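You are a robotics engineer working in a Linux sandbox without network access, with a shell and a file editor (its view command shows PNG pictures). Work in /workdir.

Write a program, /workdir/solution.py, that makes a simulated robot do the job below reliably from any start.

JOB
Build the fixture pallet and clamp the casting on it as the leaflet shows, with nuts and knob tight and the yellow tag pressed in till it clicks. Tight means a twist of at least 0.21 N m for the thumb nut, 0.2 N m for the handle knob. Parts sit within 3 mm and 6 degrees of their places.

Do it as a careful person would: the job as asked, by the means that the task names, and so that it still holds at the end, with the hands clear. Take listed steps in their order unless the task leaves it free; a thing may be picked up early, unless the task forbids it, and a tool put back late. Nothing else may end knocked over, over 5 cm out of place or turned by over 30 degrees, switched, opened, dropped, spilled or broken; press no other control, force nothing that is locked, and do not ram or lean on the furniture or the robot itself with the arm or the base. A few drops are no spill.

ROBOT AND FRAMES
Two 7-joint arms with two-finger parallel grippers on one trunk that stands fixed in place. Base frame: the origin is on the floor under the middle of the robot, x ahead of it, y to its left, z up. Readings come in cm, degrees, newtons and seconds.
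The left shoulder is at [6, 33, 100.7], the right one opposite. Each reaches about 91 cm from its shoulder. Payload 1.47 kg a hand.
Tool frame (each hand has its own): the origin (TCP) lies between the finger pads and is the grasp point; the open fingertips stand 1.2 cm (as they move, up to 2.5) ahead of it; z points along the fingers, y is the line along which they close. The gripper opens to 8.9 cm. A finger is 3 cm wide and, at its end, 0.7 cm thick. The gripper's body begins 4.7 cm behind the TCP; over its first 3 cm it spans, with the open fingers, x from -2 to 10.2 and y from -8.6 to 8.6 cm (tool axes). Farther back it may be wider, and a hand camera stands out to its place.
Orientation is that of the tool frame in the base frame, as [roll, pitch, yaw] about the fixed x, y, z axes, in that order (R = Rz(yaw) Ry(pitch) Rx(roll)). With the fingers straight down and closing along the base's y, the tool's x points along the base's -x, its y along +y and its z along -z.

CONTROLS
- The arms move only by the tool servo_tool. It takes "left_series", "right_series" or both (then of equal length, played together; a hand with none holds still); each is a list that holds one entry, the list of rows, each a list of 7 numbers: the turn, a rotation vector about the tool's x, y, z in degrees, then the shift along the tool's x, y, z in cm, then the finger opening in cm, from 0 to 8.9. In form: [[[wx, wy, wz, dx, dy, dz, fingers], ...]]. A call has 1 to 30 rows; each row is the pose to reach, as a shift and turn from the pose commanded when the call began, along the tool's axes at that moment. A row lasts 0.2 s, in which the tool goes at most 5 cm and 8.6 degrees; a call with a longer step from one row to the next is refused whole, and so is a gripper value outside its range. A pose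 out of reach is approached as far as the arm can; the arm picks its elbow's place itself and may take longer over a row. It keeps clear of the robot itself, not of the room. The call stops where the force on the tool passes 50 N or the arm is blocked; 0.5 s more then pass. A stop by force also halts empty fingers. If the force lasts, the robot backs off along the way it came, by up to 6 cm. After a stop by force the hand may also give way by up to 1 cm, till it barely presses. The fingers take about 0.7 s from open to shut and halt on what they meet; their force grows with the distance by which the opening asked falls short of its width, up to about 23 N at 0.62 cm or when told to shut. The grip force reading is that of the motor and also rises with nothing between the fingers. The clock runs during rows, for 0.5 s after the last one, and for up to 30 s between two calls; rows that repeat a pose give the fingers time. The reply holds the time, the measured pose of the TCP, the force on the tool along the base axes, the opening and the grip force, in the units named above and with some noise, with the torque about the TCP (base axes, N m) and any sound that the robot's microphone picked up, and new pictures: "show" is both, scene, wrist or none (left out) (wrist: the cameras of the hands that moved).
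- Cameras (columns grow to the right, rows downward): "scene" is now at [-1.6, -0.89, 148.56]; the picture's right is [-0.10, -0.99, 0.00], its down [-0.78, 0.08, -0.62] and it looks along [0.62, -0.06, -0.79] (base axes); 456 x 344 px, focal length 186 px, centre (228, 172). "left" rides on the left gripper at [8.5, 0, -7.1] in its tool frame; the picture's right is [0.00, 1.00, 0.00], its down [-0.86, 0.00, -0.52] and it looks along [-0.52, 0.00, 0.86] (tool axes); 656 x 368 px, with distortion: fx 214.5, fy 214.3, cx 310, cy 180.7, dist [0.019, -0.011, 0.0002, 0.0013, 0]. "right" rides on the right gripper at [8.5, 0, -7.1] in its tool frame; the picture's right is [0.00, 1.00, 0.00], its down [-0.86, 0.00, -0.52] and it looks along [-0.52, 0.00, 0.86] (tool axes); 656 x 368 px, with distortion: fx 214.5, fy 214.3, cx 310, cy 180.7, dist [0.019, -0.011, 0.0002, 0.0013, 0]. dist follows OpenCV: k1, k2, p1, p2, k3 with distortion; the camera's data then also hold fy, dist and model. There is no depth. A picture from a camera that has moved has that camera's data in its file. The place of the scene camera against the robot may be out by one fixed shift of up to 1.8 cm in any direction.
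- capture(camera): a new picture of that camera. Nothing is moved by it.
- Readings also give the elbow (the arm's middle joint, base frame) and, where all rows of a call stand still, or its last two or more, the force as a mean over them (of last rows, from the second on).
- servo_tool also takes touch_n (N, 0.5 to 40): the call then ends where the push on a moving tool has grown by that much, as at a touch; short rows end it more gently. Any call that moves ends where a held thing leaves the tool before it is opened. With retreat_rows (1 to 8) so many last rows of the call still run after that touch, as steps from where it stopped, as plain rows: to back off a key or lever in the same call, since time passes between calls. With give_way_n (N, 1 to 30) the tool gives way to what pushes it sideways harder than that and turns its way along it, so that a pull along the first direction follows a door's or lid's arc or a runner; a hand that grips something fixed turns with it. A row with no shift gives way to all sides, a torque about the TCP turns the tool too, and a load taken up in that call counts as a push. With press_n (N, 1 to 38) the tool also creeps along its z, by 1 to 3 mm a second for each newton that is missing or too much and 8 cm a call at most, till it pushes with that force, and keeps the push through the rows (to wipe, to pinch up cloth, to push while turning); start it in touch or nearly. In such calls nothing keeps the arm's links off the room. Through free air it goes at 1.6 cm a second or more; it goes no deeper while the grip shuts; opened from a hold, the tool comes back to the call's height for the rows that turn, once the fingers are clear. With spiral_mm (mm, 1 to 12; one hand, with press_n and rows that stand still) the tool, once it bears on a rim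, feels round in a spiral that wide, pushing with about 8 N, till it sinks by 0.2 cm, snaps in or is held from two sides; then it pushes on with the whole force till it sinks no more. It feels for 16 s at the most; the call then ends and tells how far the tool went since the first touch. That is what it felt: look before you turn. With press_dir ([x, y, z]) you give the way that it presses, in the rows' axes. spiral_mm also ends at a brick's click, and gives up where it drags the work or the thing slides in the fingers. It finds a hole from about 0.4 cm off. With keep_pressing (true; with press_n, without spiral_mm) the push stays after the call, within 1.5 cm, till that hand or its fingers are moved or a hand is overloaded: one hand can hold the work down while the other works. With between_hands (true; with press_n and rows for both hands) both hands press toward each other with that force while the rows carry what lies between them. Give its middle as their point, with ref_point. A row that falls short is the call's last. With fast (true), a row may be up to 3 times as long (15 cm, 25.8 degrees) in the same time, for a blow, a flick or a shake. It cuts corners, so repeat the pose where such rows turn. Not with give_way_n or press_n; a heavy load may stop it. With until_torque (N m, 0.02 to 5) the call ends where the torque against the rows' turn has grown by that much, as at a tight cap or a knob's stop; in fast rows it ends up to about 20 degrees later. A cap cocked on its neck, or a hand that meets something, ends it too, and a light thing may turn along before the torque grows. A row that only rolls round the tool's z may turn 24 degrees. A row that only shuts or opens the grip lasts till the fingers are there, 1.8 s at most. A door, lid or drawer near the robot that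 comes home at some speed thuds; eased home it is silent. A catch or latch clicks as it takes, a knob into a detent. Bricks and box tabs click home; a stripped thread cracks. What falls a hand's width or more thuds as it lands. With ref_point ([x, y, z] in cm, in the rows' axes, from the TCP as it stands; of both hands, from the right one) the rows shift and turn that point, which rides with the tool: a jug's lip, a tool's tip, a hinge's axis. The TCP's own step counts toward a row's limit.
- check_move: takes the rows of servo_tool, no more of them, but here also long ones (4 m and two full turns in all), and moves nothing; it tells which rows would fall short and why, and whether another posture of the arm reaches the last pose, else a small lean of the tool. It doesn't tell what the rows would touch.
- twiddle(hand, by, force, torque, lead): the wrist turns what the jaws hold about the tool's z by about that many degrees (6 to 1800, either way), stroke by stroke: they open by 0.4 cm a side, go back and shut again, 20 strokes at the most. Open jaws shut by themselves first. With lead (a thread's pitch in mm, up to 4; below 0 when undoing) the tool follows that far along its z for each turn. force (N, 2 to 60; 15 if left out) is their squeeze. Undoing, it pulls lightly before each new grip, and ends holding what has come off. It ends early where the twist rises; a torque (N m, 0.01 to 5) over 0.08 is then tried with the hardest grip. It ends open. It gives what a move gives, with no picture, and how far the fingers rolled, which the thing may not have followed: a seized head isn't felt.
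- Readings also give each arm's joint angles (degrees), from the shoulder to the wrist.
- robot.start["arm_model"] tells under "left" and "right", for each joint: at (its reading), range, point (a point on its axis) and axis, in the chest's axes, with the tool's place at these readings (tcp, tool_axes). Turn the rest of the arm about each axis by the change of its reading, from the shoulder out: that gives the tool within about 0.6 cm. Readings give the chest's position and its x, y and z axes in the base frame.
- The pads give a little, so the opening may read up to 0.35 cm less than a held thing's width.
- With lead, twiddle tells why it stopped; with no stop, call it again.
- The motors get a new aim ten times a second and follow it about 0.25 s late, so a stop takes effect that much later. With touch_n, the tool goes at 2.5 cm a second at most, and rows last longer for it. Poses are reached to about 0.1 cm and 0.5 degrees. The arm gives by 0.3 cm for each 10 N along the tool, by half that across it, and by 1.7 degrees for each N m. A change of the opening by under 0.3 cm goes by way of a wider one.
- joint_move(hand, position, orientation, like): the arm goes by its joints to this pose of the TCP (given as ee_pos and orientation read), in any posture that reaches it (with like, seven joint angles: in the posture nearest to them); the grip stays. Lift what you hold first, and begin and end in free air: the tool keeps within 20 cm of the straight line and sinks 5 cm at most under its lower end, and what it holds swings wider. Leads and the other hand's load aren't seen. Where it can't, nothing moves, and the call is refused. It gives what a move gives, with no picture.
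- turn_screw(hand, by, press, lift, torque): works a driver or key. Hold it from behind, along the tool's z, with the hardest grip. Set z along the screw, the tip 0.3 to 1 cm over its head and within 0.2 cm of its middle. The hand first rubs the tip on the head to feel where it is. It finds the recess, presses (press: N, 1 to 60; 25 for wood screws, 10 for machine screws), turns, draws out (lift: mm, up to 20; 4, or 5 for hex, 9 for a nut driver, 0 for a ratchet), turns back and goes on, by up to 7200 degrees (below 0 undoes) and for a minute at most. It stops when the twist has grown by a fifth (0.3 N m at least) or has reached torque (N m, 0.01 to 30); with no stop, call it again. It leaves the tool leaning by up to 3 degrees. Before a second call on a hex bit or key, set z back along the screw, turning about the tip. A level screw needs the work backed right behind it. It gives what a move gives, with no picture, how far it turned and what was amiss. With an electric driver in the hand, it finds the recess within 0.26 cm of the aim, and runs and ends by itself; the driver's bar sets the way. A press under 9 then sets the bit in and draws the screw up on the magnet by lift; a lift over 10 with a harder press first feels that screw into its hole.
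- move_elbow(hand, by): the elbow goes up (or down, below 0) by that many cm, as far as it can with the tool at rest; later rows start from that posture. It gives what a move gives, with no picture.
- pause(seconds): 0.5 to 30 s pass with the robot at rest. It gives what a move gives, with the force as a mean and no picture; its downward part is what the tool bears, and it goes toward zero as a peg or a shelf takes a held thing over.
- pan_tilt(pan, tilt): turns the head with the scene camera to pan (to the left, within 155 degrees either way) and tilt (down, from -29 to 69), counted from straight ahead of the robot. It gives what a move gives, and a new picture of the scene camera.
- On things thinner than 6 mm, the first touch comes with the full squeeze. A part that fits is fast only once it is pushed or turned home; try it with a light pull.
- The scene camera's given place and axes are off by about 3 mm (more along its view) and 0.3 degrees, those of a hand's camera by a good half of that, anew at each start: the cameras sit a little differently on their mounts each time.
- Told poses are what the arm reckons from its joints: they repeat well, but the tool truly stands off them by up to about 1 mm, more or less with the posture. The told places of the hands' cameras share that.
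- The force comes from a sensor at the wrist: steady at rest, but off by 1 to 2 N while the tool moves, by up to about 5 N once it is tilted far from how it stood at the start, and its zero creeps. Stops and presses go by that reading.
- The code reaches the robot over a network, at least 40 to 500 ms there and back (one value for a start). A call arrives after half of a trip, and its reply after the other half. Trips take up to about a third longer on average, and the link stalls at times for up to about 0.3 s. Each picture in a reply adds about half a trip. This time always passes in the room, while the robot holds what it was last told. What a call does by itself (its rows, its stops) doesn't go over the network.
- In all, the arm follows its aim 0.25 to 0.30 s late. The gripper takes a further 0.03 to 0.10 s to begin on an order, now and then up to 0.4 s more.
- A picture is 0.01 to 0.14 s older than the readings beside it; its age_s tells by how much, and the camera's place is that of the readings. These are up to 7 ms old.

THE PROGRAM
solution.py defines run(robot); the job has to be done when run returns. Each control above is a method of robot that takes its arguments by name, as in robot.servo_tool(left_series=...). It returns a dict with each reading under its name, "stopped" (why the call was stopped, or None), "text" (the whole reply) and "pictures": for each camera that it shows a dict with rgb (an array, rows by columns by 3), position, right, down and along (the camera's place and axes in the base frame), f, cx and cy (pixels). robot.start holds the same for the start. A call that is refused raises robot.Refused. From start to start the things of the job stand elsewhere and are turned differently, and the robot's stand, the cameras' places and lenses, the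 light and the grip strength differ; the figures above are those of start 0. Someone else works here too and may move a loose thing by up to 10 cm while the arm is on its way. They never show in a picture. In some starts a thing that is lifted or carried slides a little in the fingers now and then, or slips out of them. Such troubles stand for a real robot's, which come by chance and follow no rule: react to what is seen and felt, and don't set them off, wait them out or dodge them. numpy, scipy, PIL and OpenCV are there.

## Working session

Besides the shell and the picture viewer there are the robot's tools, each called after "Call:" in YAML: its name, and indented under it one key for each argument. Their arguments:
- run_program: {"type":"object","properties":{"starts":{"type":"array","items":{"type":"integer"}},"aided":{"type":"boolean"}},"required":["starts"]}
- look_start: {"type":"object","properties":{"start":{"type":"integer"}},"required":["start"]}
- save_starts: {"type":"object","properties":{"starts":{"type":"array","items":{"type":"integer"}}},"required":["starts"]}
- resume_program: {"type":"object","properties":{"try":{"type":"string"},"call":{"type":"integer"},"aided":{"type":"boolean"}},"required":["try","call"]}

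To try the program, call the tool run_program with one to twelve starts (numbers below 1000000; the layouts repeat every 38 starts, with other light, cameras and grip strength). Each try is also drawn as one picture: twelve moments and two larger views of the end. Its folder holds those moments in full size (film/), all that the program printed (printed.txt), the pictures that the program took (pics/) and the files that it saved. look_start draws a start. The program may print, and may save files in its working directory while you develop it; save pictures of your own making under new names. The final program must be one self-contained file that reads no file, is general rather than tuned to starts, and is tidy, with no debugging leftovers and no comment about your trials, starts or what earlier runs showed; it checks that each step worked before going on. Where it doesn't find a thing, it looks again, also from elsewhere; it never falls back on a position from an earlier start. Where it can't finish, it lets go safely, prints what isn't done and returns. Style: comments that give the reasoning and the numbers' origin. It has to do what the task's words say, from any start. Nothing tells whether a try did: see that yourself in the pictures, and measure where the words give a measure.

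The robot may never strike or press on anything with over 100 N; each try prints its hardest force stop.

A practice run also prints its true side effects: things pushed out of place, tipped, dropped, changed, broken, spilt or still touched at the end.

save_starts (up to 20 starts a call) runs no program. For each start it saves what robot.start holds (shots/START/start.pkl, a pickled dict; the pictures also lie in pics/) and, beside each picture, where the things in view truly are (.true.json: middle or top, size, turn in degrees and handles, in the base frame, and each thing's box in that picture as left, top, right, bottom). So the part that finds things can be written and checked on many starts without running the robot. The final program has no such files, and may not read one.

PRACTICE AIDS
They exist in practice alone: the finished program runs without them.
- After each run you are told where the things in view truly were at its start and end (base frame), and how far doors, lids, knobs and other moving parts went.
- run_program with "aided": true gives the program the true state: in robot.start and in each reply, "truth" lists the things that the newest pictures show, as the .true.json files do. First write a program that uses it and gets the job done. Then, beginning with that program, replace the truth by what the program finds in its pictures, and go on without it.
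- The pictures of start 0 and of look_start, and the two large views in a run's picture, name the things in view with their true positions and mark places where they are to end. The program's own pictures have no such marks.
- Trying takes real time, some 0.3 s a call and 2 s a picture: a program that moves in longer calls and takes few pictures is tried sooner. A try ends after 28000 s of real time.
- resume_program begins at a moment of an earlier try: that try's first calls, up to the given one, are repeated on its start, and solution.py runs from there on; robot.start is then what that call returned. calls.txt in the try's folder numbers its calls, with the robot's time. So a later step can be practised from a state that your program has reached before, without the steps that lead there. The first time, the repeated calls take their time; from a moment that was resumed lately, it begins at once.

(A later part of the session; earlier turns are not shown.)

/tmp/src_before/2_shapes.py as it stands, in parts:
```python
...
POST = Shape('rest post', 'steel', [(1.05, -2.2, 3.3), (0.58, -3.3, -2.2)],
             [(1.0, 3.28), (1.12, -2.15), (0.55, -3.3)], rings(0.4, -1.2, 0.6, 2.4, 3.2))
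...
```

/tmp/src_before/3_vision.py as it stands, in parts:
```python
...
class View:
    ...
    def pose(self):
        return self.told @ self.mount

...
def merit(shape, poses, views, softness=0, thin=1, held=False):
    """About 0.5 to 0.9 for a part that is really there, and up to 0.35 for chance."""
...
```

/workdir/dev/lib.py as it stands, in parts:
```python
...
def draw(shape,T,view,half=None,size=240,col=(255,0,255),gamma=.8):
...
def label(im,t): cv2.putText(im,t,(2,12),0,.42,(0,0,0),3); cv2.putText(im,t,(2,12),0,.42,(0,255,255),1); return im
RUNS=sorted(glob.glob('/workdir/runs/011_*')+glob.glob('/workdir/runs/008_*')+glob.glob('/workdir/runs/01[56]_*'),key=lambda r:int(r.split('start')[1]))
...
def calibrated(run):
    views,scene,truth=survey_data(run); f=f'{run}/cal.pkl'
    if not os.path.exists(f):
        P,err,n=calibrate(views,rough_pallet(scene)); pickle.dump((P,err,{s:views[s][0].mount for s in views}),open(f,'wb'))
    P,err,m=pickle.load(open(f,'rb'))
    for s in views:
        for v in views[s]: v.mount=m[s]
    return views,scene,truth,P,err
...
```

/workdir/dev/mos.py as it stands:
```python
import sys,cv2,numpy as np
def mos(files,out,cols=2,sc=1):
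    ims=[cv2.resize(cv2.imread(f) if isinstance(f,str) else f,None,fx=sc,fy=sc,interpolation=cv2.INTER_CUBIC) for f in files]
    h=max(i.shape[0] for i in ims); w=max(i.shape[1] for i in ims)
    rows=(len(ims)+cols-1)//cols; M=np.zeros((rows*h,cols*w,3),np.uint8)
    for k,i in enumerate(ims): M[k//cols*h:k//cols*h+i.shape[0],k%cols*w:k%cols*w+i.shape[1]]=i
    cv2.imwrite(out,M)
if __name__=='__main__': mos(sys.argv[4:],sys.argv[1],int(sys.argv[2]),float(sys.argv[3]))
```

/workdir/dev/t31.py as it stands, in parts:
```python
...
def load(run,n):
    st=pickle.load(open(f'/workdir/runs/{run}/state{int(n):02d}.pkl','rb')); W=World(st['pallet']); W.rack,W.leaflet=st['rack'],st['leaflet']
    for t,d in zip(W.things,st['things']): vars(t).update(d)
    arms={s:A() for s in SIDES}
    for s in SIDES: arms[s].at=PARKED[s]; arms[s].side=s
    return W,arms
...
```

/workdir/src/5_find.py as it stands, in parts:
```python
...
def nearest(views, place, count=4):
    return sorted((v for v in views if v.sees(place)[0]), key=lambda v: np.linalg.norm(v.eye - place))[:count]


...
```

```bash
cd /workdir/dev; cat t8.py | head -50; cat lib.py | head -60; (time timeout 500 python t12.py 1 2 3 6 7 8 10 11) 2>&1 | tail -20
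```

```text
from lib import *
cv2.setNumThreads(1)
def one(run):
    views,scene,truth,P,err=calibrated(run); V=views['left']+views['right']
    W=World(P)
    if not os.path.exists(run+'/fix.pkl'):
        scene.told[:3,3]+=P[:3,3]-rough_pallet(scene)[:3,3]
        W.find_rack(V); s=W.find_leaflet(V,scene); pickle.dump((W.rack,W.leaflet),open(run+'/fix.pkl','wb'))
    W.rack,W.leaflet=pickle.load(open(run+'/fix.pkl','rb')); t=time.time()
    W.identify(W.things,V); n=run.split('start')[1]; out=f'{n} {time.time()-t:.0f}s'; last=None; ims=[]
    for th in sorted(W.things,key=lambda t:t.shape.name):
        if th.pose is None: out+=f' {th.shape.name[-4:]}:NONE'; continue
        tr=[x for x in truth if x['name']==th.shape.name and np.linalg.norm(th.place-x['centre'])<.5]; tilt=angle(th.pose[:3,2],Z)
        ok='?' if not tr else '' if min(abs(tr[0]['tilt']-tilt),abs(180-tr[0]['tilt']-tilt))<7 else f'!{tr[0]["tilt"]}'
        if th.shape is CASTING and tr and abs(wrap(tr[0]['yaw']-bearing(th.pose[:3,0]),36))>2: ok+=f"yaw{wrap(tr[0]['yaw']-bearing(th.pose[:3,0]),36):.0f}"
        if th.shape is FINGER and tr and abs(wrap(tr[0]['yaw']-bearing(th.pose[:3,0])))>4: ok+=f"yaw{wrap(tr[0]['yaw']-bearing(th.pose[:3,0])):.0f}"
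        if tilt>1 or th.merit<.8*SURE[th.shape] or ok.startswith(('!','y')):
            out+=f' {th.shape.name[-4:]}:{int(th.merit*100)}'+(f'@{tilt:.0f}' if tilt>1 else '')+'L'*th.leaning+ok
            ims.append(label(draw(th.shape,th.pose,min(V,key=lambda v:np.linalg.norm(v.eye-th.place)+50*(v.free[tuple(np.clip(np.int32(v.project([th.place])[1::-1]).ravel(),0,[367,655]))]==0)),size=150),f'{n} {th.merit:.2f} {tilt:.0f}{ok}'))
    for x in truth:
        if not any(th.pose is not None and th.shape.name==x['name'] and np.linalg.norm(th.place-x['centre'])<.5 for th in W.things): out+=f'\n   MISSED {x["name"]} {x["centre"]} {x["tilt"]}'
    pickle.dump([(th.shape.name,th.pose,th.merit,th.leaning) for th in W.things],open(run+'/found.pkl','wb'))
    return out,ims
if __name__=='__main__':
    from multiprocessing import Pool
    I=[]
    with Pool(2,maxtasksperchild=2) as p:
        for o,ims in p.imap(one,RUNS if len(sys.argv)<2 else [r for r in RUNS if r.split('start')[1] in sys.argv[1:]]): print(o,flush=True); I+=ims
    mos(I,'/tmp/a.png',12)
import glob, json, pickle, sys, time, os
sys.path.insert(0,'/workdir/dev')
for f in sorted(glob.glob('/workdir/src/[0-9]*.py')): exec(compile(open(f).read(), f, 'exec'))
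from mos import mos
np.set_printoptions(precision=2, suppress=True, linewidth=200)
def loadpic(path):
    d=json.load(open(path.replace('.png','.json'))); d['rgb']=cv2.imread(path)[:,:,::-1].copy(); return d
def draw(shape,T,view,half=None,size=240,col=(255,0,255),gamma=.8):
    u,v,d=view.project(T[None,:3,3]); half=half or (shape.radius*1.35+.3)*view.K[0,0]/d[0]
    s=size/2/half; A=np.array([[s,0,size/2-s*u[0]],[0,s,size/2-s*v[0]]])
    im=cv2.warpAffine(view.rgb[:,:,::-1],A,(size,size),flags=cv2.INTER_CUBIC); im=(255*(im/255.)**gamma).astype(np.uint8)
    if col:
        TT,E=shape.facing(T[None],view.eye); E=shape.outlines[E]; u,v,_=view.project(E[...,:3],TT); vis=np.abs(E[...,3:]).sum(-1)
        for a,b,w in zip(u[0],v[0],vis[0]):
            if w: cv2.circle(im,(int((a*s+A[0,2])*16),int((b*s+A[1,2])*16)),16,col,-1,cv2.LINE_AA,4)
    return im
def label(im,t): cv2.putText(im,t,(2,12),0,.42,(0,0,0),3); cv2.putText(im,t,(2,12),0,.42,(0,255,255),1); return im
RUNS=sorted(glob.glob('/workdir/runs/011_*')+glob.glob('/workdir/runs/008_*')+glob.glob('/workdir/runs/01[56]_*'),key=lambda r:int(r.split('start')[1]))
def survey_data(run):
    views={s:[View(loadpic(f),opening=8.9) for f in sorted(glob.glob(f'{run}/pics/*_{s}.png'))[1:]] for s in ('left','right')}
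    scene=View(loadpic(sorted(glob.glob(f'{run}/pics/*_scene.png'))[-1]))
    truth=pickle.load(open(f'{run}/truth.pkl','rb')) if os.path.exists(f'{run}/truth.pkl') else []
    truth=[dict(t,name=t['name'].replace('data ','')) for t in truth if 'pallet' not in t['name']]
    return views,scene,truth
def calibrated(run):
    views,scene,truth=survey_data(run); f=f'{run}/cal.pkl'
    if not os.path.exists(f):
        P,err,n=calibrate(views,rough_pallet(scene)); pickle.dump((P,err,{s:views[s][0].mount for s in views}),open(f,'wb'))
    P,err,m=pickle.load(open(f,'rb'))
    for s in views:
        for v in views[s]: v.mount=m[s]
    return views,scene,truth,P,err
KINDS={s.name:s for s in (POST,TAG,DATUM,PILLAR,SPIGOT,NUT,BLOCK,KNOB,SLEEVE,CASTING,FINGER,WASHER)}
def best_views(views,p,n=4):
    vs=[v for v in views if v.sees(p)[0]]
    return sorted(vs,key=lambda v:np.linalg.norm(v.eye-p))[:n]
def plane_pic(views,T,w,h,s):
    """median picture of the rectangle +-w/2 (x, rows) by +-h/2 (y, columns) in frame T"""
    a=-(np.arange(int(w*s))+.5)/s+w/2; b=-(np.arange(int(h*s))+.5)/s+h/2
    P=apply(T,grid(a,b,[0])); st=[]
    for v in views:
        u,w_,d=v.project(P); u=u.reshape(len(a),-1); w_=w_.reshape(len(a),-1)
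        im=sample(v.rgb,u,w_).astype(np.float32); ok=(sample(v.free*255,u,w_)>250)&(d.reshape(len(a),-1)>3); im[~ok]=np.nan; st.append(im)
    import warnings; warnings.simplefilter('ignore')
    return np.nan_to_num(np.nanmedian(st,0))[:,:,::-1].astype(np.uint8).copy()
def ticks(im,w,h,s,st=5):
    for x in np.arange(-100,100,st):
        r=int((w/2-x)*s); c=int((h/2-x)*s)
        cv2.line(im,(0,r),(im.shape[1],r),(0,200,0)); cv2.putText(im,str(x),(0,r-1),0,.4,(255,0,255))
        cv2.line(im,(c,0),(c,im.shape[0]),(0,200,0)); cv2.putText(im,str(x),(c,10),0,.4,(255,0,255))
    return im
def snaps(run):
    run=run if run.startswith('/') else '/workdir/runs/'+run
    js=[(f,json.load(open(f))) for f in sorted(glob.glob(run+'/pics/*.json')) if 'true' not in f and 'scene' not in f]
    P=np.array([d['position'] for f,d in js]); A=np.array([d['along'] for f,d in js]); out=[]
    with open(run+'/snaps.pkl','rb') as f:
        while True:
            try: s=pickle.load(f)
            except EOFError: break
            s['run']=run; s['shape']=KINDS[s['shape']]
1 58,1: fing:l4.6[30,60] hops 0 24s
2 63,-4: ball:r8.9[30,30]>r2.7[15,15] fing:l4.2[15,15] fing:r7.5[9,30]>r1.8 hops 2 18s
3 58,11: ball:r3.4[45,45] slee:<pre fing l8.5[15,30]>r3.5[30,30] nut:l5.9[30,60](l300@0) hops 2 24s
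6 68,11: post:r2.5[45,45] tag:r3.4[45,45] ball:<slee r3.0[15,15]>r26.3[60,60] slee:<pre fing r6.1[30,30]><pre nut l3.3>l2.6[30,30] nut:r5.4[45,45](l300@0) hops 3 36s
7 63,6: post:r4.3[45,45] ball:r3.7[45,45] slee:r3.9[45,45] fing:r7.4[45,45]>r1.6 hops 1 17s
8 58,1: post:r3.7[30,60] pill:r3.2[45,45] fing:r3.6[15,15] hops 0 18s
10 63,-4: slee:r3.1[45,45] hops 0 14s
11 63,6: post:r6.6>r3.0[30,60] post:r8.7[30,30]>r3.4[45,45] ball:r4.4[60,60] pill:<slee r3.0[15,15]>r7.4[15,15]>r2.7[60,30] nut:r4.0>l1.8[15,15](l135@15) hops 5 50s

real	2m6.361s
user	3m22.951s
sys	0m1.060s
```

```bash
cd /workdir/dev; (time timeout 560 python t8.py 2 3 6 7 11 12 19 20 24 28 30 35) 2>&1 | tail -30; cat ../src/5_find.py
```

```text
2 16s nger:69@23L
3 30s nger:59@23L post:51@90?  nut:43@90?
   MISSED rest post [68.8, -2.0, 77.3] 0
6 14s
7 25s
11 33s llar:87@90 post:80@90 post:59@90
12 25s  nut:45@90  nut:44@61!46
19 29s tag:39@180!59
20 11s
24 16s llar:73@90 post:69@90?
   MISSED rest post [37.9, 0.5, 75.1] 91
28 25s llar:80@90
30 13s
35 25s  nut:70@27L

real	2m25.515s
user	4m20.747s
sys	0m4.097s

# ---------------------------------------------------------------- the table and what lies on it

# The studs in the pallet's frame: x, y and the height of the tip over the plate.
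CENTRE_STUD, HANDLE_STUD = np.array([0, 0, 8.45]), np.array([-15.2, 0, 2.75])
CLAMP_STUDS = np.array([[9.5, 7.55, 11.55], [-9.5, -7.55, 11.55]])
DOWELS = np.array([[-15.2, 3.2, 0.9], [-15.2, -3.2, 0.9]])
TONGUE = -0.3           # the top of the pallet's tongue against the plate
CELL = 0.2              # of the height map

UPRIGHT, LYING, ON_SIDE, INVERTED = np.eye(3), turn(Y * 90), turn(X * 90), turn(X * 180)
PROPPED = turn(Y * 61)      # a nut or the tag on the rims of both its head and its stem
ON_BEVEL = turn(Y * 131)    # the knob on the bevel of its head
# How each part can rest: its axes, and the turn about the vertical after which it looks the same (0: any turn).
RESTS = {
    POST: [(UPRIGHT, 0), (LYING, 360), (INVERTED, 0)],
    TAG: [(UPRIGHT, 0), (INVERTED, 0), (LYING, 360), (PROPPED, 360)],
    DATUM: [(UPRIGHT, 0), (LYING, 360)],
    PILLAR: [(UPRIGHT, 0), (LYING, 180)],
    SPIGOT: [(UPRIGHT, 0), (INVERTED, 0)],
    NUT: [(UPRIGHT, 0), (LYING, 360), (INVERTED, 0), (PROPPED, 360)],
    BLOCK: [(UPRIGHT, 180), (ON_SIDE, 180)],
    KNOB: [(UPRIGHT, 0), (INVERTED, 0), (LYING, 360), (ON_BEVEL, 360)],
    SLEEVE: [(UPRIGHT, 0), (LYING, 180)],
    CASTING: [(UPRIGHT, 36)],
    FINGER: [(UPRIGHT, 360), (ON_SIDE, 360)],
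    WASHER: [(UPRIGHT, 0)],
}
# The rests in which the longer parts may come to lie across something.
FLATTEST = {shape: RESTS[shape][1:2] for shape in (POST, DATUM, PILLAR, SLEEVE)} \
    | {shape: RESTS[shape][:1] for shape in (SPIGOT, BLOCK, CASTING, FINGER)}
# The merit that a part usually exceeds when it is fitted in the right attitude.
SURE = {POST: 0.5, TAG: 0.55, DATUM: 0.5, PILLAR: 0.7, SPIGOT: 0.65, NUT: 0.58, BLOCK: 0.6, KNOB: 0.42, SLEEVE: 0.55,
        CASTING: 0.65, FINGER: 0.62, WASHER: 0.7}
INVENTORY = [POST] * 4 + [NUT] * 3 + [SLEEVE, FINGER, WASHER] * 2 + [TAG, DATUM, PILLAR, SPIGOT, BLOCK, KNOB, CASTING]


class Thing:
    def __init__(self, shape, T=None, merit=0.0):
        self.shape, self.pose, self.merit = shape, T, merit
        self.leaning = self.perched = False     # on an edge; part of the way down its bush or stud
        self.moved = self.placed = False
        self.checked = 0    # 1 after a close look; 2 if that was doubted, but it was then found in the same place again

    @property
    def place(self):
        return self.pose[:3, 3]


class Comparison:
    """Tells where the table looks different now than in the first survey, from maps of it with cells of 0.3."""

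    def __init__(self, world, views):
        self.corner = world.pallet @ pose((-25, -62, 0))
        self.places = apply(self.corner, 0.3 * grid(np.arange(190), np.arange(414), [0]))
        self.places[:, 2] = world.floor(self.places, CASTING) + 0.4
        self.before = [self.chart(view) for view in views]

    def chart(self, view):
        """Each place's hue and brightness against its surroundings, and whether the view shows it from near enough."""
        u, v, depth = (a.reshape(190, -1) for a in view.project(self.places))
        shown = np.float32(sample(view.free, u, v) * (depth > 3) * (np.linalg.norm(self.places - view.eye, axis=1) < 45).reshape(u.shape))
        colours = sample(view.balanced(), u, v) * shown[..., None] * np.float32([3, 3, 1])
        return colours - blur(colours, 10) / (blur(shown, 10)[..., None] + 1e-3), shown

    @functools.lru_cache(20)
    def change(self, view):
        """The difference from the likest of the earlier pictures, from 0 for their grain to 1; also 1 where it can't tell."""
        (colours, shown), least = self.chart(view), np.ones((190, 414), np.float32)
        for earlier, shown_then in self.before:
            both = shown * shown_then
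            if both.any():
                differs = blur(np.minimum(abs(colours - earlier).sum(2), 0.4) * both, 2) / (blur(both, 2) + 1e-3)
                least = np.minimum(least, np.where(both > 0, differs, 1))
        return ramp(least - (np.percentile(least[least < 1], 30) if least.min() < 1 else 0), 0.04, 0.12)

    def novelty(self, points, views):
        """What has really come there shows in all of the views."""
        x, y, _ = np.moveaxis(np.round(apply(inverse(self.corner), points) / 0.3).astype(int), -1, 0)
        return np.min([self.change(view).take(414 * x + y, mode='clip') for view in views], 0)


class World:
    """What is known of the table: the pallet, the rack, the leaflet and the parts."""

    def __init__(self, pallet):
        self.pallet, self.rack, self.leaflet = pallet, None, None
        self.things = [Thing(shape) for shape in INVENTORY]
        self.blanks = []        # (shape, place) where a closer look showed no such part
        self.comparison, self.first_places = None, {}

    def on_pallet(self, point):
        return apply(self.pallet, [point])[0]

    def others(self, thing=None):
        return [other for other in self.things if other.pose is not None and other is not thing]

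    def loose(self, shape=None):
        return [thing for thing in self.things if not thing.placed and shape in (None, thing.shape)]

    def on_rack(self, places):
        return apply(self.rack, np.pad(places, ((0, 0), (0, 1))))

    def on_table(self, points, margin=0):
        """The table runs from 24.5 before the pallet's middle and 60 to either side; the leaflet closes it off."""
        x, y, _ = np.moveaxis(apply(inverse(self.pallet), points), -1, 0)
        inside = (x > margin - 24.5) & (x < 32) & (abs(y) < 60 - margin)
        if self.leaflet is not None:
            q = apply(inverse(self.leaflet), points)
            inside &= (q[..., 2] > margin) | (abs(q[..., 1]) > 23.5 + margin)
        return inside

    def floor(self, points, shape=None):
        """The height of the table, rack, pallet or casting that a part of that shape would rest on at points."""
        x, y, _ = np.moveaxis(apply(inverse(self.pallet), points), -1, 0)
        height = np.where((abs(x) < 12.5) & (abs(y) < 8.75), PLATE,
                          np.where((abs(x + 15) < 2.7) & (abs(y) < 4.6), PLATE + TONGUE, TABLE))
        if self.rack is not None:
            q = apply(inverse(self.rack), points)
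            height = np.where((abs(q[..., 0]) < 15.5) & (abs(q[..., 1]) < 13.5), TABLE + 1.6, height)
        casting = self.things[-1]
        if casting.pose is not None and shape is not CASTING:
            inside = np.linalg.norm(points[..., :2] - casting.place[:2], axis=-1) < 9.1
            height = np.where(inside, casting.place[2] - 1.2, height)
        return height

    def gap(self, shape, poses, ground=None):
        """How far the part hangs over what is under it (below 0: sinks in). Stems and washers may be in the rack.

        ground is a height map, for a part that may also lean on others.
        """
        inner = apply(poses, shape.surface * (0.9, 0.9, 1))     # a hair's overlap with an edge bears nothing
        gap = (apply(poses, shape.surface)[..., 2] - (ground.top(inner, 0) if ground else self.floor(inner, shape))).min(-1)
        if self.rack is not None:
            local = apply(inverse(self.rack), poses[:, :3, 3])[:, None, :2]
            upright = poses[:, 2, 2] > 0.97
            if shape in (POST, TAG, DATUM):
                gap += (shape.solids[0][1] - shape.low) * (upright & (np.linalg.norm(local - RACK_HOLES, axis=2).min(1) < 0.6))
            if shape is WASHER:     # the pins have a collar 0.8 high
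                gap -= 0.8 * (np.linalg.norm(local - RACK_PINS, axis=2).min(1) < 0.6)
        return gap

    def settled(self, shape, poses, ground=None):
        return pose(poses[:, :3, 3] - np.outer(self.gap(shape, poses, ground), Z), poses[:, :3, :3])

    def unsteady(self, shape, poses, ground):
        """The penalty on a leaning part: 0.05 for what so much freedom gains by chance, and more if it hangs in the air,
        sinks in or has nothing to lean on.
        """
        points = apply(poses, shape.surface)
        heights = points[..., 2]
        leans = np.where(heights < ground.top(points, 0.4) + 0.25, heights, 0).max(1) > heights.min(1) + 0.4
        return 0.05 + 0.4 * np.maximum(abs(self.gap(shape, poses, ground)) - 0.15, 0) + 0.1 * ~leans

    def find_rack(self, views):
        places = grid(span(-25, 25, 2), span(-55, 55, 2), [TABLE + 0.8 - PLATE])
        poses = self.pallet @ pose(places)
        start = poses[match(RACK, poses, views, 3, 4)[1].argmax()]
        start, _ = fit(RACK, start, views, (2, 2, 0, 0, 0, 5))
        self.rack, score = fit(RACK, start, views, (0.4, 0.4, 0, 0, 0, 1.5))
        if score < 0.25:
            self.rack = None
        return self.rack is not None

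    def find_leaflet(self, views, scene):
        """It stands behind the pallet, leaning back by 30 degrees; the head sees all of it, the hands its foot."""
        sheet = spin(Y, -60) @ pose((15.9, 0, 0))
        starts = grid(span(12, 34, 1), span(-36, 36, 1.5), span(-20, 20, 4))
        poses = self.pallet @ pose(np.c_[starts[:, :2], np.full(len(starts), TABLE - PLATE)],
                                   turn(np.outer(starts[:, 2], Z))) @ sheet
        best = poses[np.argsort(-merit(LEAFLET, poses, [scene], 1.5, 2))[:200]]
        start = best[merit(LEAFLET, best, views + [scene], 3, 2).argmax()]
        self.leaflet, score = fit(LEAFLET, start, views + [scene], (1, 1.2, 0, 0, 0, 3), rounds=9)
        return score

    def studs(self):
        return apply(self.pallet, np.vstack([CENTRE_STUD, HANDLE_STUD, CLAMP_STUDS, DOWELS]))

    def heights(self, without=(), also=()):
        """A map of the top of everything; cell (i, j) lies at x = i CELL, y = j CELL - 100."""
        top = np.full((int(130 / CELL), int(200 / CELL)), TABLE, np.float32)

        def cover(points, height):
            outline = cv2.convexHull(np.round((points[:, 1::-1] + (100, 0)) / CELL).astype(np.int32))
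            x, y, w, h = cv2.boundingRect(outline)
            patch = top[max(y, 0):y + h, max(x, 0):x + w]
            mask = np.zeros(patch.shape, np.uint8)
            if mask.size:
                cv2.fillConvexPoly(mask, outline - np.int32([max(x, 0), max(y, 0)]), 1)
                patch[mask > 0] = np.maximum(patch[mask > 0], height)

        cover(apply(self.pallet, grid((-12.5, 12.5), (-8.75, 8.75), [0])), PLATE)
        cover(apply(self.pallet, grid((-17.7, 0), (-4.6, 4.6), [0])), PLATE + TONGUE)
        cover(apply(self.pallet, grid((0, 14.3), (-5.5, 5.5), [0])), TABLE + 1.8)      # the base under it
        for sign in (1, -1):        # what stands on the neighbouring tables
            cover(apply(self.pallet, grid((-25, 50), (70 * sign, 80 * sign), [0])), TABLE + 22)
        for x, y, z in self.studs():
            cover(circle(0.4, 0, 8, x, y), z)
        if self.rack is not None:
            cover(apply(self.rack, grid((-15.5, 15.5), (-13.5, 13.5), [0])), TABLE + 1.6)
            for x, y in RACK_PINS:
                cover(apply(self.rack, circle(0.4, 0, 8, x, y)), TABLE + (2.9 if x < 0 else 5.0))
        if self.leaflet is not None:
            for up in span(-15.5, 15.5, 1.0):       # in strips, with 0.5 to spare and the stand behind
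                strip = apply(self.leaflet, grid([up], (-21.5, 21.5), [0.5]))
                cover(np.vstack([strip, strip + 12 * unit(self.leaflet[:3, 0] * (1, 1, 0))]), strip[0, 2] + 0.9)
        for thing in self.things + list(also):
            if thing.pose is None or thing in without:
                continue
            if thing.shape is CASTING:
                for a in range(0, 360, 6):
                    for inner, height in ((9.0, 1.7), (8.0, -0.4)):     # the wall thickens towards the floor
                        cover(apply(thing.pose @ spin(Z, a), grid((inner, 10.1), (-0.6, 0.6), [0])), thing.place[2] + height)
                for x, y, _ in LUGS:
                    cover(apply(thing.pose, circle(0.65, 1.7, 8, x, y)), thing.place[2] + 1.7)
                cover(apply(thing.pose, circle(9.1, 0, 40)), thing.place[2] - 1.2)
                cover(apply(thing.pose, circle(4.75, 0, 24)), thing.place[2] - 0.8)
                continue
            for size, low, high in thing.shape.solids + ([(0.87, 1, 2.7)] if thing.shape.ball else []):
                points = apply(thing.pose, grid((-size[0], size[0]), (-size[1], size[1]), (low, high)) if np.ndim(size)
                               else np.vstack([circle(size, low, 16), circle(size, high, 16)]))
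                cover(points, points[:, 2].max())
        return top

    def hide(self, views, others):
        """Marks in the views what the tall ones among the other parts cover."""
        bodies = [apply(thing.pose, thing.shape.surface[::3]) for thing in others if thing.shape is not CASTING]
        bodies = [points for points in bodies if points[:, 2].max() > TABLE + 4]
        for view in views:
            view.hide(bodies)

    def screened(self, place, eye):
        """Whether the plate is in the line of sight."""
        return place[2] < PLATE and self.floor(place + (eye - place) * (PLATE - place[2]) / (eye[2] - place[2]), CASTING) == PLATE

    def possible(self, shape, poses, others):
        """Which poses lie on the table and clear of the studs, of the other parts and of the rack's and pallet's sides."""
        points = apply(poses, shape.inside[::2])
        clear = self.on_table(poses[:, None, :3, 3]) & (points[..., 2] > self.floor(points, shape) - 0.1)
        for other in others:
            if np.linalg.norm(poses[:, :3, 3] - other.place, axis=1).min() < shape.radius + other.shape.radius + 1:
                local = apply(inverse(other.pose), points)
                clear &= ~other.shape.holds(local, 0.15)
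                if other.shape is CASTING:      # something may have fallen into it, but not into its wall
                    clear &= (abs(np.hypot(local[..., 0], local[..., 1]) - 9.6) > 1.3) | (local[..., 2] < -3)
        pins = self.studs()[:4, :2]
        if self.rack is not None and shape not in (WASHER, SLEEVE):
            pins = np.vstack([pins, self.on_rack(RACK_PINS)[:, :2]])
        apart_by = np.linalg.norm(poses[:, None, :2, 3] - pins, axis=2).min(1)
        low = apply(poses, shape.surface[::4])[..., 2].min(1) < np.maximum(self.floor(poses[:, :3, 3], shape), PLATE) + 1
        return clear.all(1) & low & ((apart_by > 0.9) | (poses[:, 2, 3] > PLATE + 3))

    def refine(self, shape, start, views, slack=0.4, ground=None):
        """Fits a part near start: resting as it is there or, given the ground, in any attitude that touches that."""
        views = nearest([view for view in views if not self.screened(start[:3, 3], view.eye)], start[:3, 3])
        if not views:
            return start, -1.0
        swing = np.degrees(slack / shape.radius) * 1.2
        if ground:
            return fit(shape, start, views, (slack, slack, slack, swing, swing, 0 if shape.round else swing), start[:3, :3],
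                       rounds=9, cost=lambda poses: self.unsteady(shape, poses, ground))
        still = shape.round and abs(start[2, 2]) > 0.99
        for _ in range(2):      # once more if it turns out to stand on something else
            T, score = fit(shape, start, views, (slack, slack, 0, 0, 0, 0 if still else swing))
            start = self.settled(shape, T[None])[0]
            if abs(start[2, 3] - T[2, 3]) < 0.1:
                return T, score
        return T, score - 0.1

    def polish(self, shape, start, views, ground=None):
        """Like refine, from five starts: an edge is easily taken for its shadow's or for the next one of the part."""
        starts = pose(np.vstack([np.zeros(3), circle(0.6, 0, 4) @ turn(Z * bearing(start[:3, 0] + start[:3, 2])).T])) @ start
        return max((self.refine(shape, T, views, 0.25, ground) for T in starts), key=lambda result: result[1])

    def sure(self, thing):
        """Whether a thing fits well, and is not a small one so near an edge that it may be leaning on it."""
        edge = np.ptp(self.floor(apply(thing.pose, thing.shape.surface * 1.35))) > 0.5
        return thing.merit > SURE[thing.shape] and not (edge and thing.shape in (NUT, TAG, FINGER))

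    def lean(self, thing, views, ground):
        """Tries whether a part that fits poorly at rest fits better leaning, as against the rack's edge."""
        shape = thing.shape
        views = nearest(views, thing.place)
        poses = pose(thing.place + RANDOM.normal(0, 0.5, (2500, 3)), Rotation.random(2500, RANDOM).as_matrix())
        poses = self.settled(shape, poses, ground)
        poses = poses[np.argsort(-merit(shape, poses, views, 1.5, 2))]
        starts = [thing.pose] + list(poses[:3])
        T, score = max((self.refine(shape, start, views, 0.3, ground) for start in starts), key=lambda r: r[1])
        score -= self.doubt(shape, T, views)
        off_rest = angle(abs(T[2, :3]), np.eye(3)) if shape is FINGER else \
            [abs(angle(T[:3, 2], Z) - angle(axes[:, 2], Z)) for axes, _ in RESTS[shape]]
        if score > thing.merit + 0.1 * (min(off_rest) < 16):        # hardly a lean
            thing.pose, thing.merit, thing.leaning = T, score, True

    def caught(self, views):
        """The casting, if it has come down on the studs or with its hole over the spigot: no map of heights tells how."""
        middle = self.on_pallet((0, 0, 8))
        views = nearest(views, middle) or views
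        poses = pose(middle + RANDOM.normal(0, 2.5, (60000, 3)), turn(RANDOM.normal(0, 15, (60000, 3)) * (1, 1, 0)))
        T, score = fit(CASTING, poses[merit(CASTING, poses, views, 3, 4).argmax()], views, (1, 1, 1, 5, 5, 5), rounds=12)
        return Thing(CASTING, T, score - 0.1)

    def remember(self, views):
        """Keeps the first survey, and where the parts stood of those kinds that were all seen clearly."""
        self.comparison = Comparison(self, views)
        self.first_places = {shape: np.array([thing.place for thing in self.loose(shape)]) for shape in RESTS
                             if all(thing.merit > 0.8 * SURE[shape] for thing in self.loose(shape))}

    def unchanged(self, shape, points, views):
        """How surely nothing has come to the points since the first survey, which showed no such part there."""
        if shape not in self.first_places:
            return np.zeros(len(points))
        elsewhere = np.linalg.norm(points[:, None, :2] - self.first_places[shape][:, :2], axis=2).min(1) > shape.radius + 1
        return elsewhere * (1 - self.comparison.novelty(points, views))

    def doubt(self, shape, T, views):
        """What speaks against a part at T: an earlier look in vain, or that the place looks as it always did."""
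        blanks = sum(s is shape and np.linalg.norm(p - T[:3, 3]) < 3 for s, p in self.blanks)
        doubt = 0.15 * min(blanks, 0.5 if shape.colour in BRIGHT else 3)        # a bright colour leaves little doubt
        return doubt + 0.5 * max(self.unchanged(shape, apply(T, shape.inside), views).mean() - 0.3, 0)

    def search(self, shape, views, others, near=None, radius=14, rests=None, count=3, ground=None):
        """Candidates for a part, best first, from a sweep over the ways it can rest at every free place.

        Given the ground, it is a sweep over the ways it can lie askew across an edge or another part.
        """
        step = 1.0 if shape is BLOCK or ground and shape in (SPIGOT, CASTING) else 0.6
        places = apply(self.pallet, grid(span(-25, 32, step), span(-60, 60, step), [TABLE - PLATE]))
        places = places[self.on_table(places) & (near is None or np.linalg.norm(places[:, :2] - near[:2], axis=1) < radius)]
        if shape is not CASTING:        # its middle is a hole
            places = places[self.unchanged(shape, places, views) < 0.6]
        places[:, 2] = self.floor(places, shape)
        if ground:
            places = places[ground.top(places, round(shape.radius)) > places[:, 2] + 0.4]
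        found = []
        for axes, period in rests or RESTS[shape]:
            middles = places - Z * (shape.surface @ axes.T)[:, 2].min()
            if self.rack is not None and axes is UPRIGHT and shape in (WASHER, SLEEVE, POST, TAG, DATUM):
                fixtures = self.on_rack(RACK_PINS if shape in (WASHER, SLEEVE) else RACK_HOLES)
                middles = np.vstack([middles, self.settled(shape, pose(fixtures))[:, :3, 3]])
            yaws = np.arange(0, period, min(20, 50 / shape.radius)) if period and shape is not CASTING else [0]
            # Where every turn has to be tried, only the likelier places can be afforded.
            middles = middles[promising(shape, middles, views, 2000 if len(yaws) > 1 else None)]
            poses = np.concatenate([slumped(shape, middles, yaw, axes, ground) if ground else pose(middles, turn(Z * yaw) @ axes)
                                    for yaw in yaws])
            poses = poses[self.possible(shape, poses, others)] if len(poses) else poses
            if not len(poses):
                continue
            poses = poses[np.argsort(-merit(shape, poses, views, 3, 4))[:1500]]
            poses = poses[np.argsort(-merit(shape, poses, views, 1.5, 2))]
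            for _ in range(count):
                if len(poses):
                    thing = Thing(shape, *self.refine(shape, poses[0], views, ground=ground))
                    if (period == 360 or shape in (NUT, TAG, KNOB)) and thing.merit > 0.2:
                        for T in lookalikes(shape, thing.pose):
                            thing = max(thing, Thing(shape, *self.refine(shape, T, views, ground=ground)), key=lambda t: t.merit)
                    if 0.25 < thing.merit < SURE[shape] + 0.1:
                        thing = max(thing, Thing(shape, *self.polish(shape, thing.pose, views, ground)), key=lambda t: t.merit)
                    thing.leaning = bool(ground)
                    thing.merit -= 0.15 * (shape is POST and axes is INVERTED)      # a fall hardly ever ends so
                    if self.possible(shape, thing.pose[None], others)[0]:
                        found.append(thing)
                    poses = poses[np.linalg.norm(poses[:, :2, 3] - poses[0, :2, 3], axis=1) > 1.5]
        for thing in found:
            thing.merit -= self.doubt(shape, thing.pose, views)
        return sorted(found, key=lambda thing: -thing.merit)

    def identify(self, wanted, views, near=None, radius=14):
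        """Gives poses to the wanted things, as far as the views show them.

        Parts that are easily told go first, since each takes its place from the rest. Standing posts hide much,
        so they come early; lying ones are hard to see and come late.
        """
        for thing in wanted:
            thing.pose, thing.merit, thing.checked, thing.perched = None, 0.0, 0, False
        order = [CASTING], [BLOCK], [SPIGOT], [PILLAR], [SLEEVE], [WASHER], [DATUM], [POST], [FINGER], [NUT, TAG], [POST], [KNOB]
        for i, kinds in enumerate(order):
            early = kinds in order[i + 1:]
            group = [thing for thing in wanted if thing.shape in kinds and thing.pose is None]
            if not group:
                continue
            others = self.others()
            shapes = [shape for shape in kinds if any(thing.shape is shape for thing in group)]
            self.hide(views, [] if CASTING in kinds else others)      # it is too big to be hidden
            found = []
            for stage in ['upright'] + ([] if early else ['fallen', 'leaning', 'askew']):
                ground = Obstacles(self.heights()) if stage in ('leaning', 'askew') else None
                for shape in shapes:
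                    rests = {'upright': RESTS[shape][:1], 'fallen': RESTS[shape][1:], 'askew': FLATTEST.get(shape)}.get(stage)
                    if rests:
                        found += self.search(shape, views, others, near, radius, rests, len(group) + 2, ground)
                if stage == 'askew' and CASTING in kinds:
                    found.append(self.caught(views))
                for thing in apart(found)[:len(group) + 1] if stage == 'leaning' else []:
                    if thing.shape.radius < 3 and thing.merit > -0.1 and not self.sure(thing):
                        for twin in [Thing(shape, thing.pose, -1.0) for shape in shapes if shape is not thing.shape] + [thing]:
                            self.lean(twin, views, ground)
                            found.append(twin)
                best = apart(found, [thing.shape for thing in group])
                if sum(self.sure(t) or stage == 'leaning' and t.merit > 0.85 * SURE[t.shape] for t in best) == len(group):
                    break
            for thing in group:
                mine = next((t for t in best if t.shape is thing.shape and t.merit > (0.9 if early else 0.45) * SURE[t.shape]), None)
                if mine:
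                    best.remove(mine)
                    thing.pose, thing.merit, thing.leaning = mine.pose, mine.merit, mine.leaning


def apart(candidates, shapes=None):
    """The best candidates that don't overlap; with shapes, one for each entry at the most."""
    kept, shapes = [], shapes and list(shapes)
    for thing in sorted(candidates, key=lambda t: -t.merit / SURE[t.shape]):
        inside = apply(thing.pose, np.vstack([thing.shape.inside, [0, 0, 0]]))
        if (shapes is None or thing.shape in shapes) and \
                not any(k.shape.holds(apply(inverse(k.pose), inside), 0.2).mean() > 0.2 for k in kept):
            kept.append(thing)
            if shapes is not None:
                shapes.remove(thing.shape)
    return kept


def slumped(shape, middles, yaw, axes, ground):
    """Poses over the middles, each tilted as brings the part lowest. Those that stay level are left out."""
    tilted = turn(Z * yaw) @ turn(np.vstack([np.zeros(3)] + [circle(a, 0, 8) for a in (8, 16, 25, 35)])) @ axes
    under = shape.surface[(shape.surface @ axes.T)[:, 2] < -0.25]
    offsets = (under[::len(under) // 50 + 1] @ np.swapaxes(tilted, 1, 2)).astype(np.float32)
    heights = np.array([(ground.top(middles[:, None].astype(np.float32) + o, 0) - o[:, 2]).max(1) for o in offsets])
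    best = heights.argmin(0)
    return pose(np.c_[middles[:, :2], heights.min(0)], tilted[best])[best > 0]


def lookalikes(shape, T):
    """What a sweep is too coarse to tell from T: the part with its ends swapped, or a stubby one turned any other way.

    If it is lying, its main body stays where it is.
    """
    if shape.round and abs(T[2, 2]) > 0.99:
        return [T @ spin(X, 180)]
    middle = pose(Z * np.mean(shape.solids[0][1:]))
    body = T @ middle
    if shape in FLATTEST:
        return [body @ spin(X if shape.round else Z, 180) @ inverse(middle)]
    return pose(body[:3, 3]) @ spin(Z, np.arange(45, 360, 45)) @ pose(axes=body[:3, :3]) @ inverse(middle)


def nearest(views, place, count=4):
    return sorted((v for v in views if v.sees(place)[0]), key=lambda v: np.linalg.norm(v.eye - place))[:count]


def promising(shape, middles, views, count):
    """Indices of the middles that are worth a closer look: of the part's colour, with edges round about."""
    sums = np.zeros((3, len(middles)))
    for view in views:
        shown = np.flatnonzero(view.sees(middles))
        if len(shown):
            u, v, _ = view.project(middles[shown])
            sums[:, shown] += sample(view.around(shape.colour), u[None], v[None])[0].T
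    colour, busy = sums[:2] / (sums[2] + 0.01)
    if count is None and shape.colour in ('light', 'steel'):       # they have the table's colour
        return np.flatnonzero(sums[2] > 0.5)
    order = np.argsort(-busy * colour)[:count]
    return order[colour[order] > 0.2]
```

```bash
cd /workdir/dev; ls /tmp/src_before; diff /tmp/src_before/3_vision.py ../src/3_vision.py; cat > q.py <<'E'
from lib import *
run=[r for r in RUNS if r.endswith('start3')][0]
views,scene,truth,P,err=calibrated(run); V=views['left']+views['right']
for x in truth: print(x['name'],x['centre'],x['tilt'])
for n,T,m,l in pickle.load(open(run+'/found.pkl','rb')): print(n,T[:3,3],T[:3,2],round(m,2),l)
T=pose((68.8,-2,77.3))
ims=[label(draw(POST,T,v,half=50,size=300,col=None),f'{merit(POST,T[None],[v])[0]:.2f}') for v in nearest(V,T[:3,3],6)]
mos(ims,'/tmp/a.png',3)
E
python q.py
```

```text
1_base.py
2_shapes.py
3_vision.py
4_world.py
5_find.py
6_arm.py
7_plan.py
8_job.py
123c123,125
<         return np.dstack([blur(self.balanced()[..., 0], 1.0), self.free]).astype(np.float32)
---
>         """The dark plate counts as less red than it is, so that steel stands out on it too."""
>         red, _, light = cv2.split(self.balanced())
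>         return np.dstack([blur(red + 0.15 * np.minimum(light + 0.6, 0), 1.0), self.free]).astype(np.float32)
rest post [36.5, -8.4, 77.3] 0
rest post [57.3, -36.0, 77.3] 0
rest post [68.8, -2.0, 77.3] 0
rest post [62.4, -38.5, 77.3] 0
centre pillar [73.9, -23.0, 76.3] 0
locating spigot [42.4, 33.7, 75.5] 0
datum ball [49.5, -33.9, 76.7] 0
handle block [46.0, 48.2, 75.1] 0
casting [67.0, 48.2, 75.7] 0
clamp sleeve [66.0, -22.0, 80.1] 0
clamp finger [51.8, -27.0, 76.1] 0
clamp washer [42.5, -22.0, 76.6] 0
clamp sleeve [66.0, -29.0, 80.1] 0
clamp finger [46.8, -3.1, 75.3] 24
clamp washer [42.5, -29.0, 76.6] 0
thumb nut [36.3, 0.7, 74.8] 0
thumb nut [46.0, -38.5, 74.8] 0
rest post [ 62.28 -38.54  77.3 ] [0. 0. 1.] 0.66 False
rest post [36.41 -8.48 77.3 ] [0. 0. 1.] 0.61 False
rest post [ 57.12 -36.09  77.3 ] [0. 0. 1.] 0.59 False
rest post [71.88 12.21 75.05] [-0.01  1.    0.  ] 0.51 False
thumb nut [ 45.9  -38.57  74.8 ] [0. 0. 1.] 0.68 False
thumb nut [36.15  0.61 74.8 ] [0. 0. 1.] 0.66 False
thumb nut [ 37.   -18.59  75.38] [-0.96  0.29  0.  ] 0.44 False
clamp sleeve [ 65.86 -22.06  80.05] [0. 0. 1.] 0.77 False
clamp finger [ 51.64 -27.1   76.1 ] [0. 0. 1.] 0.73 False
clamp washer [ 42.35 -29.07  76.65] [0. 0. 1.] 0.91 False
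clamp sleeve [ 65.87 -29.04  80.05] [0. 0. 1.] 0.68 False
clamp finger [46.66 -3.22 75.22] [0.   0.38 0.92] 0.59 True
clamp washer [ 42.36 -22.08  76.65] [0. 0. 1.] 0.91 False
tag [ 70.65 -38.87  74.85] [0. 0. 1.] 0.76 False
datum ball [ 49.35 -33.96  76.7 ] [0. 0. 1.] 0.59 False
centre pillar [ 73.73 -23.04  76.3 ] [0. 0. 1.] 0.93 False
locating spigot [42.28 33.65 75.45] [0. 0. 1.] 0.83 False
handle block [45.86 48.09 75.1 ] [0. 0. 1.] 0.8 False
handle knob [41.29 56.92 75.55] [0. 0. 1.] 0.54 False
casting [66.89 48.13 75.7 ] [0. 0. 1.] 0.97 False
```

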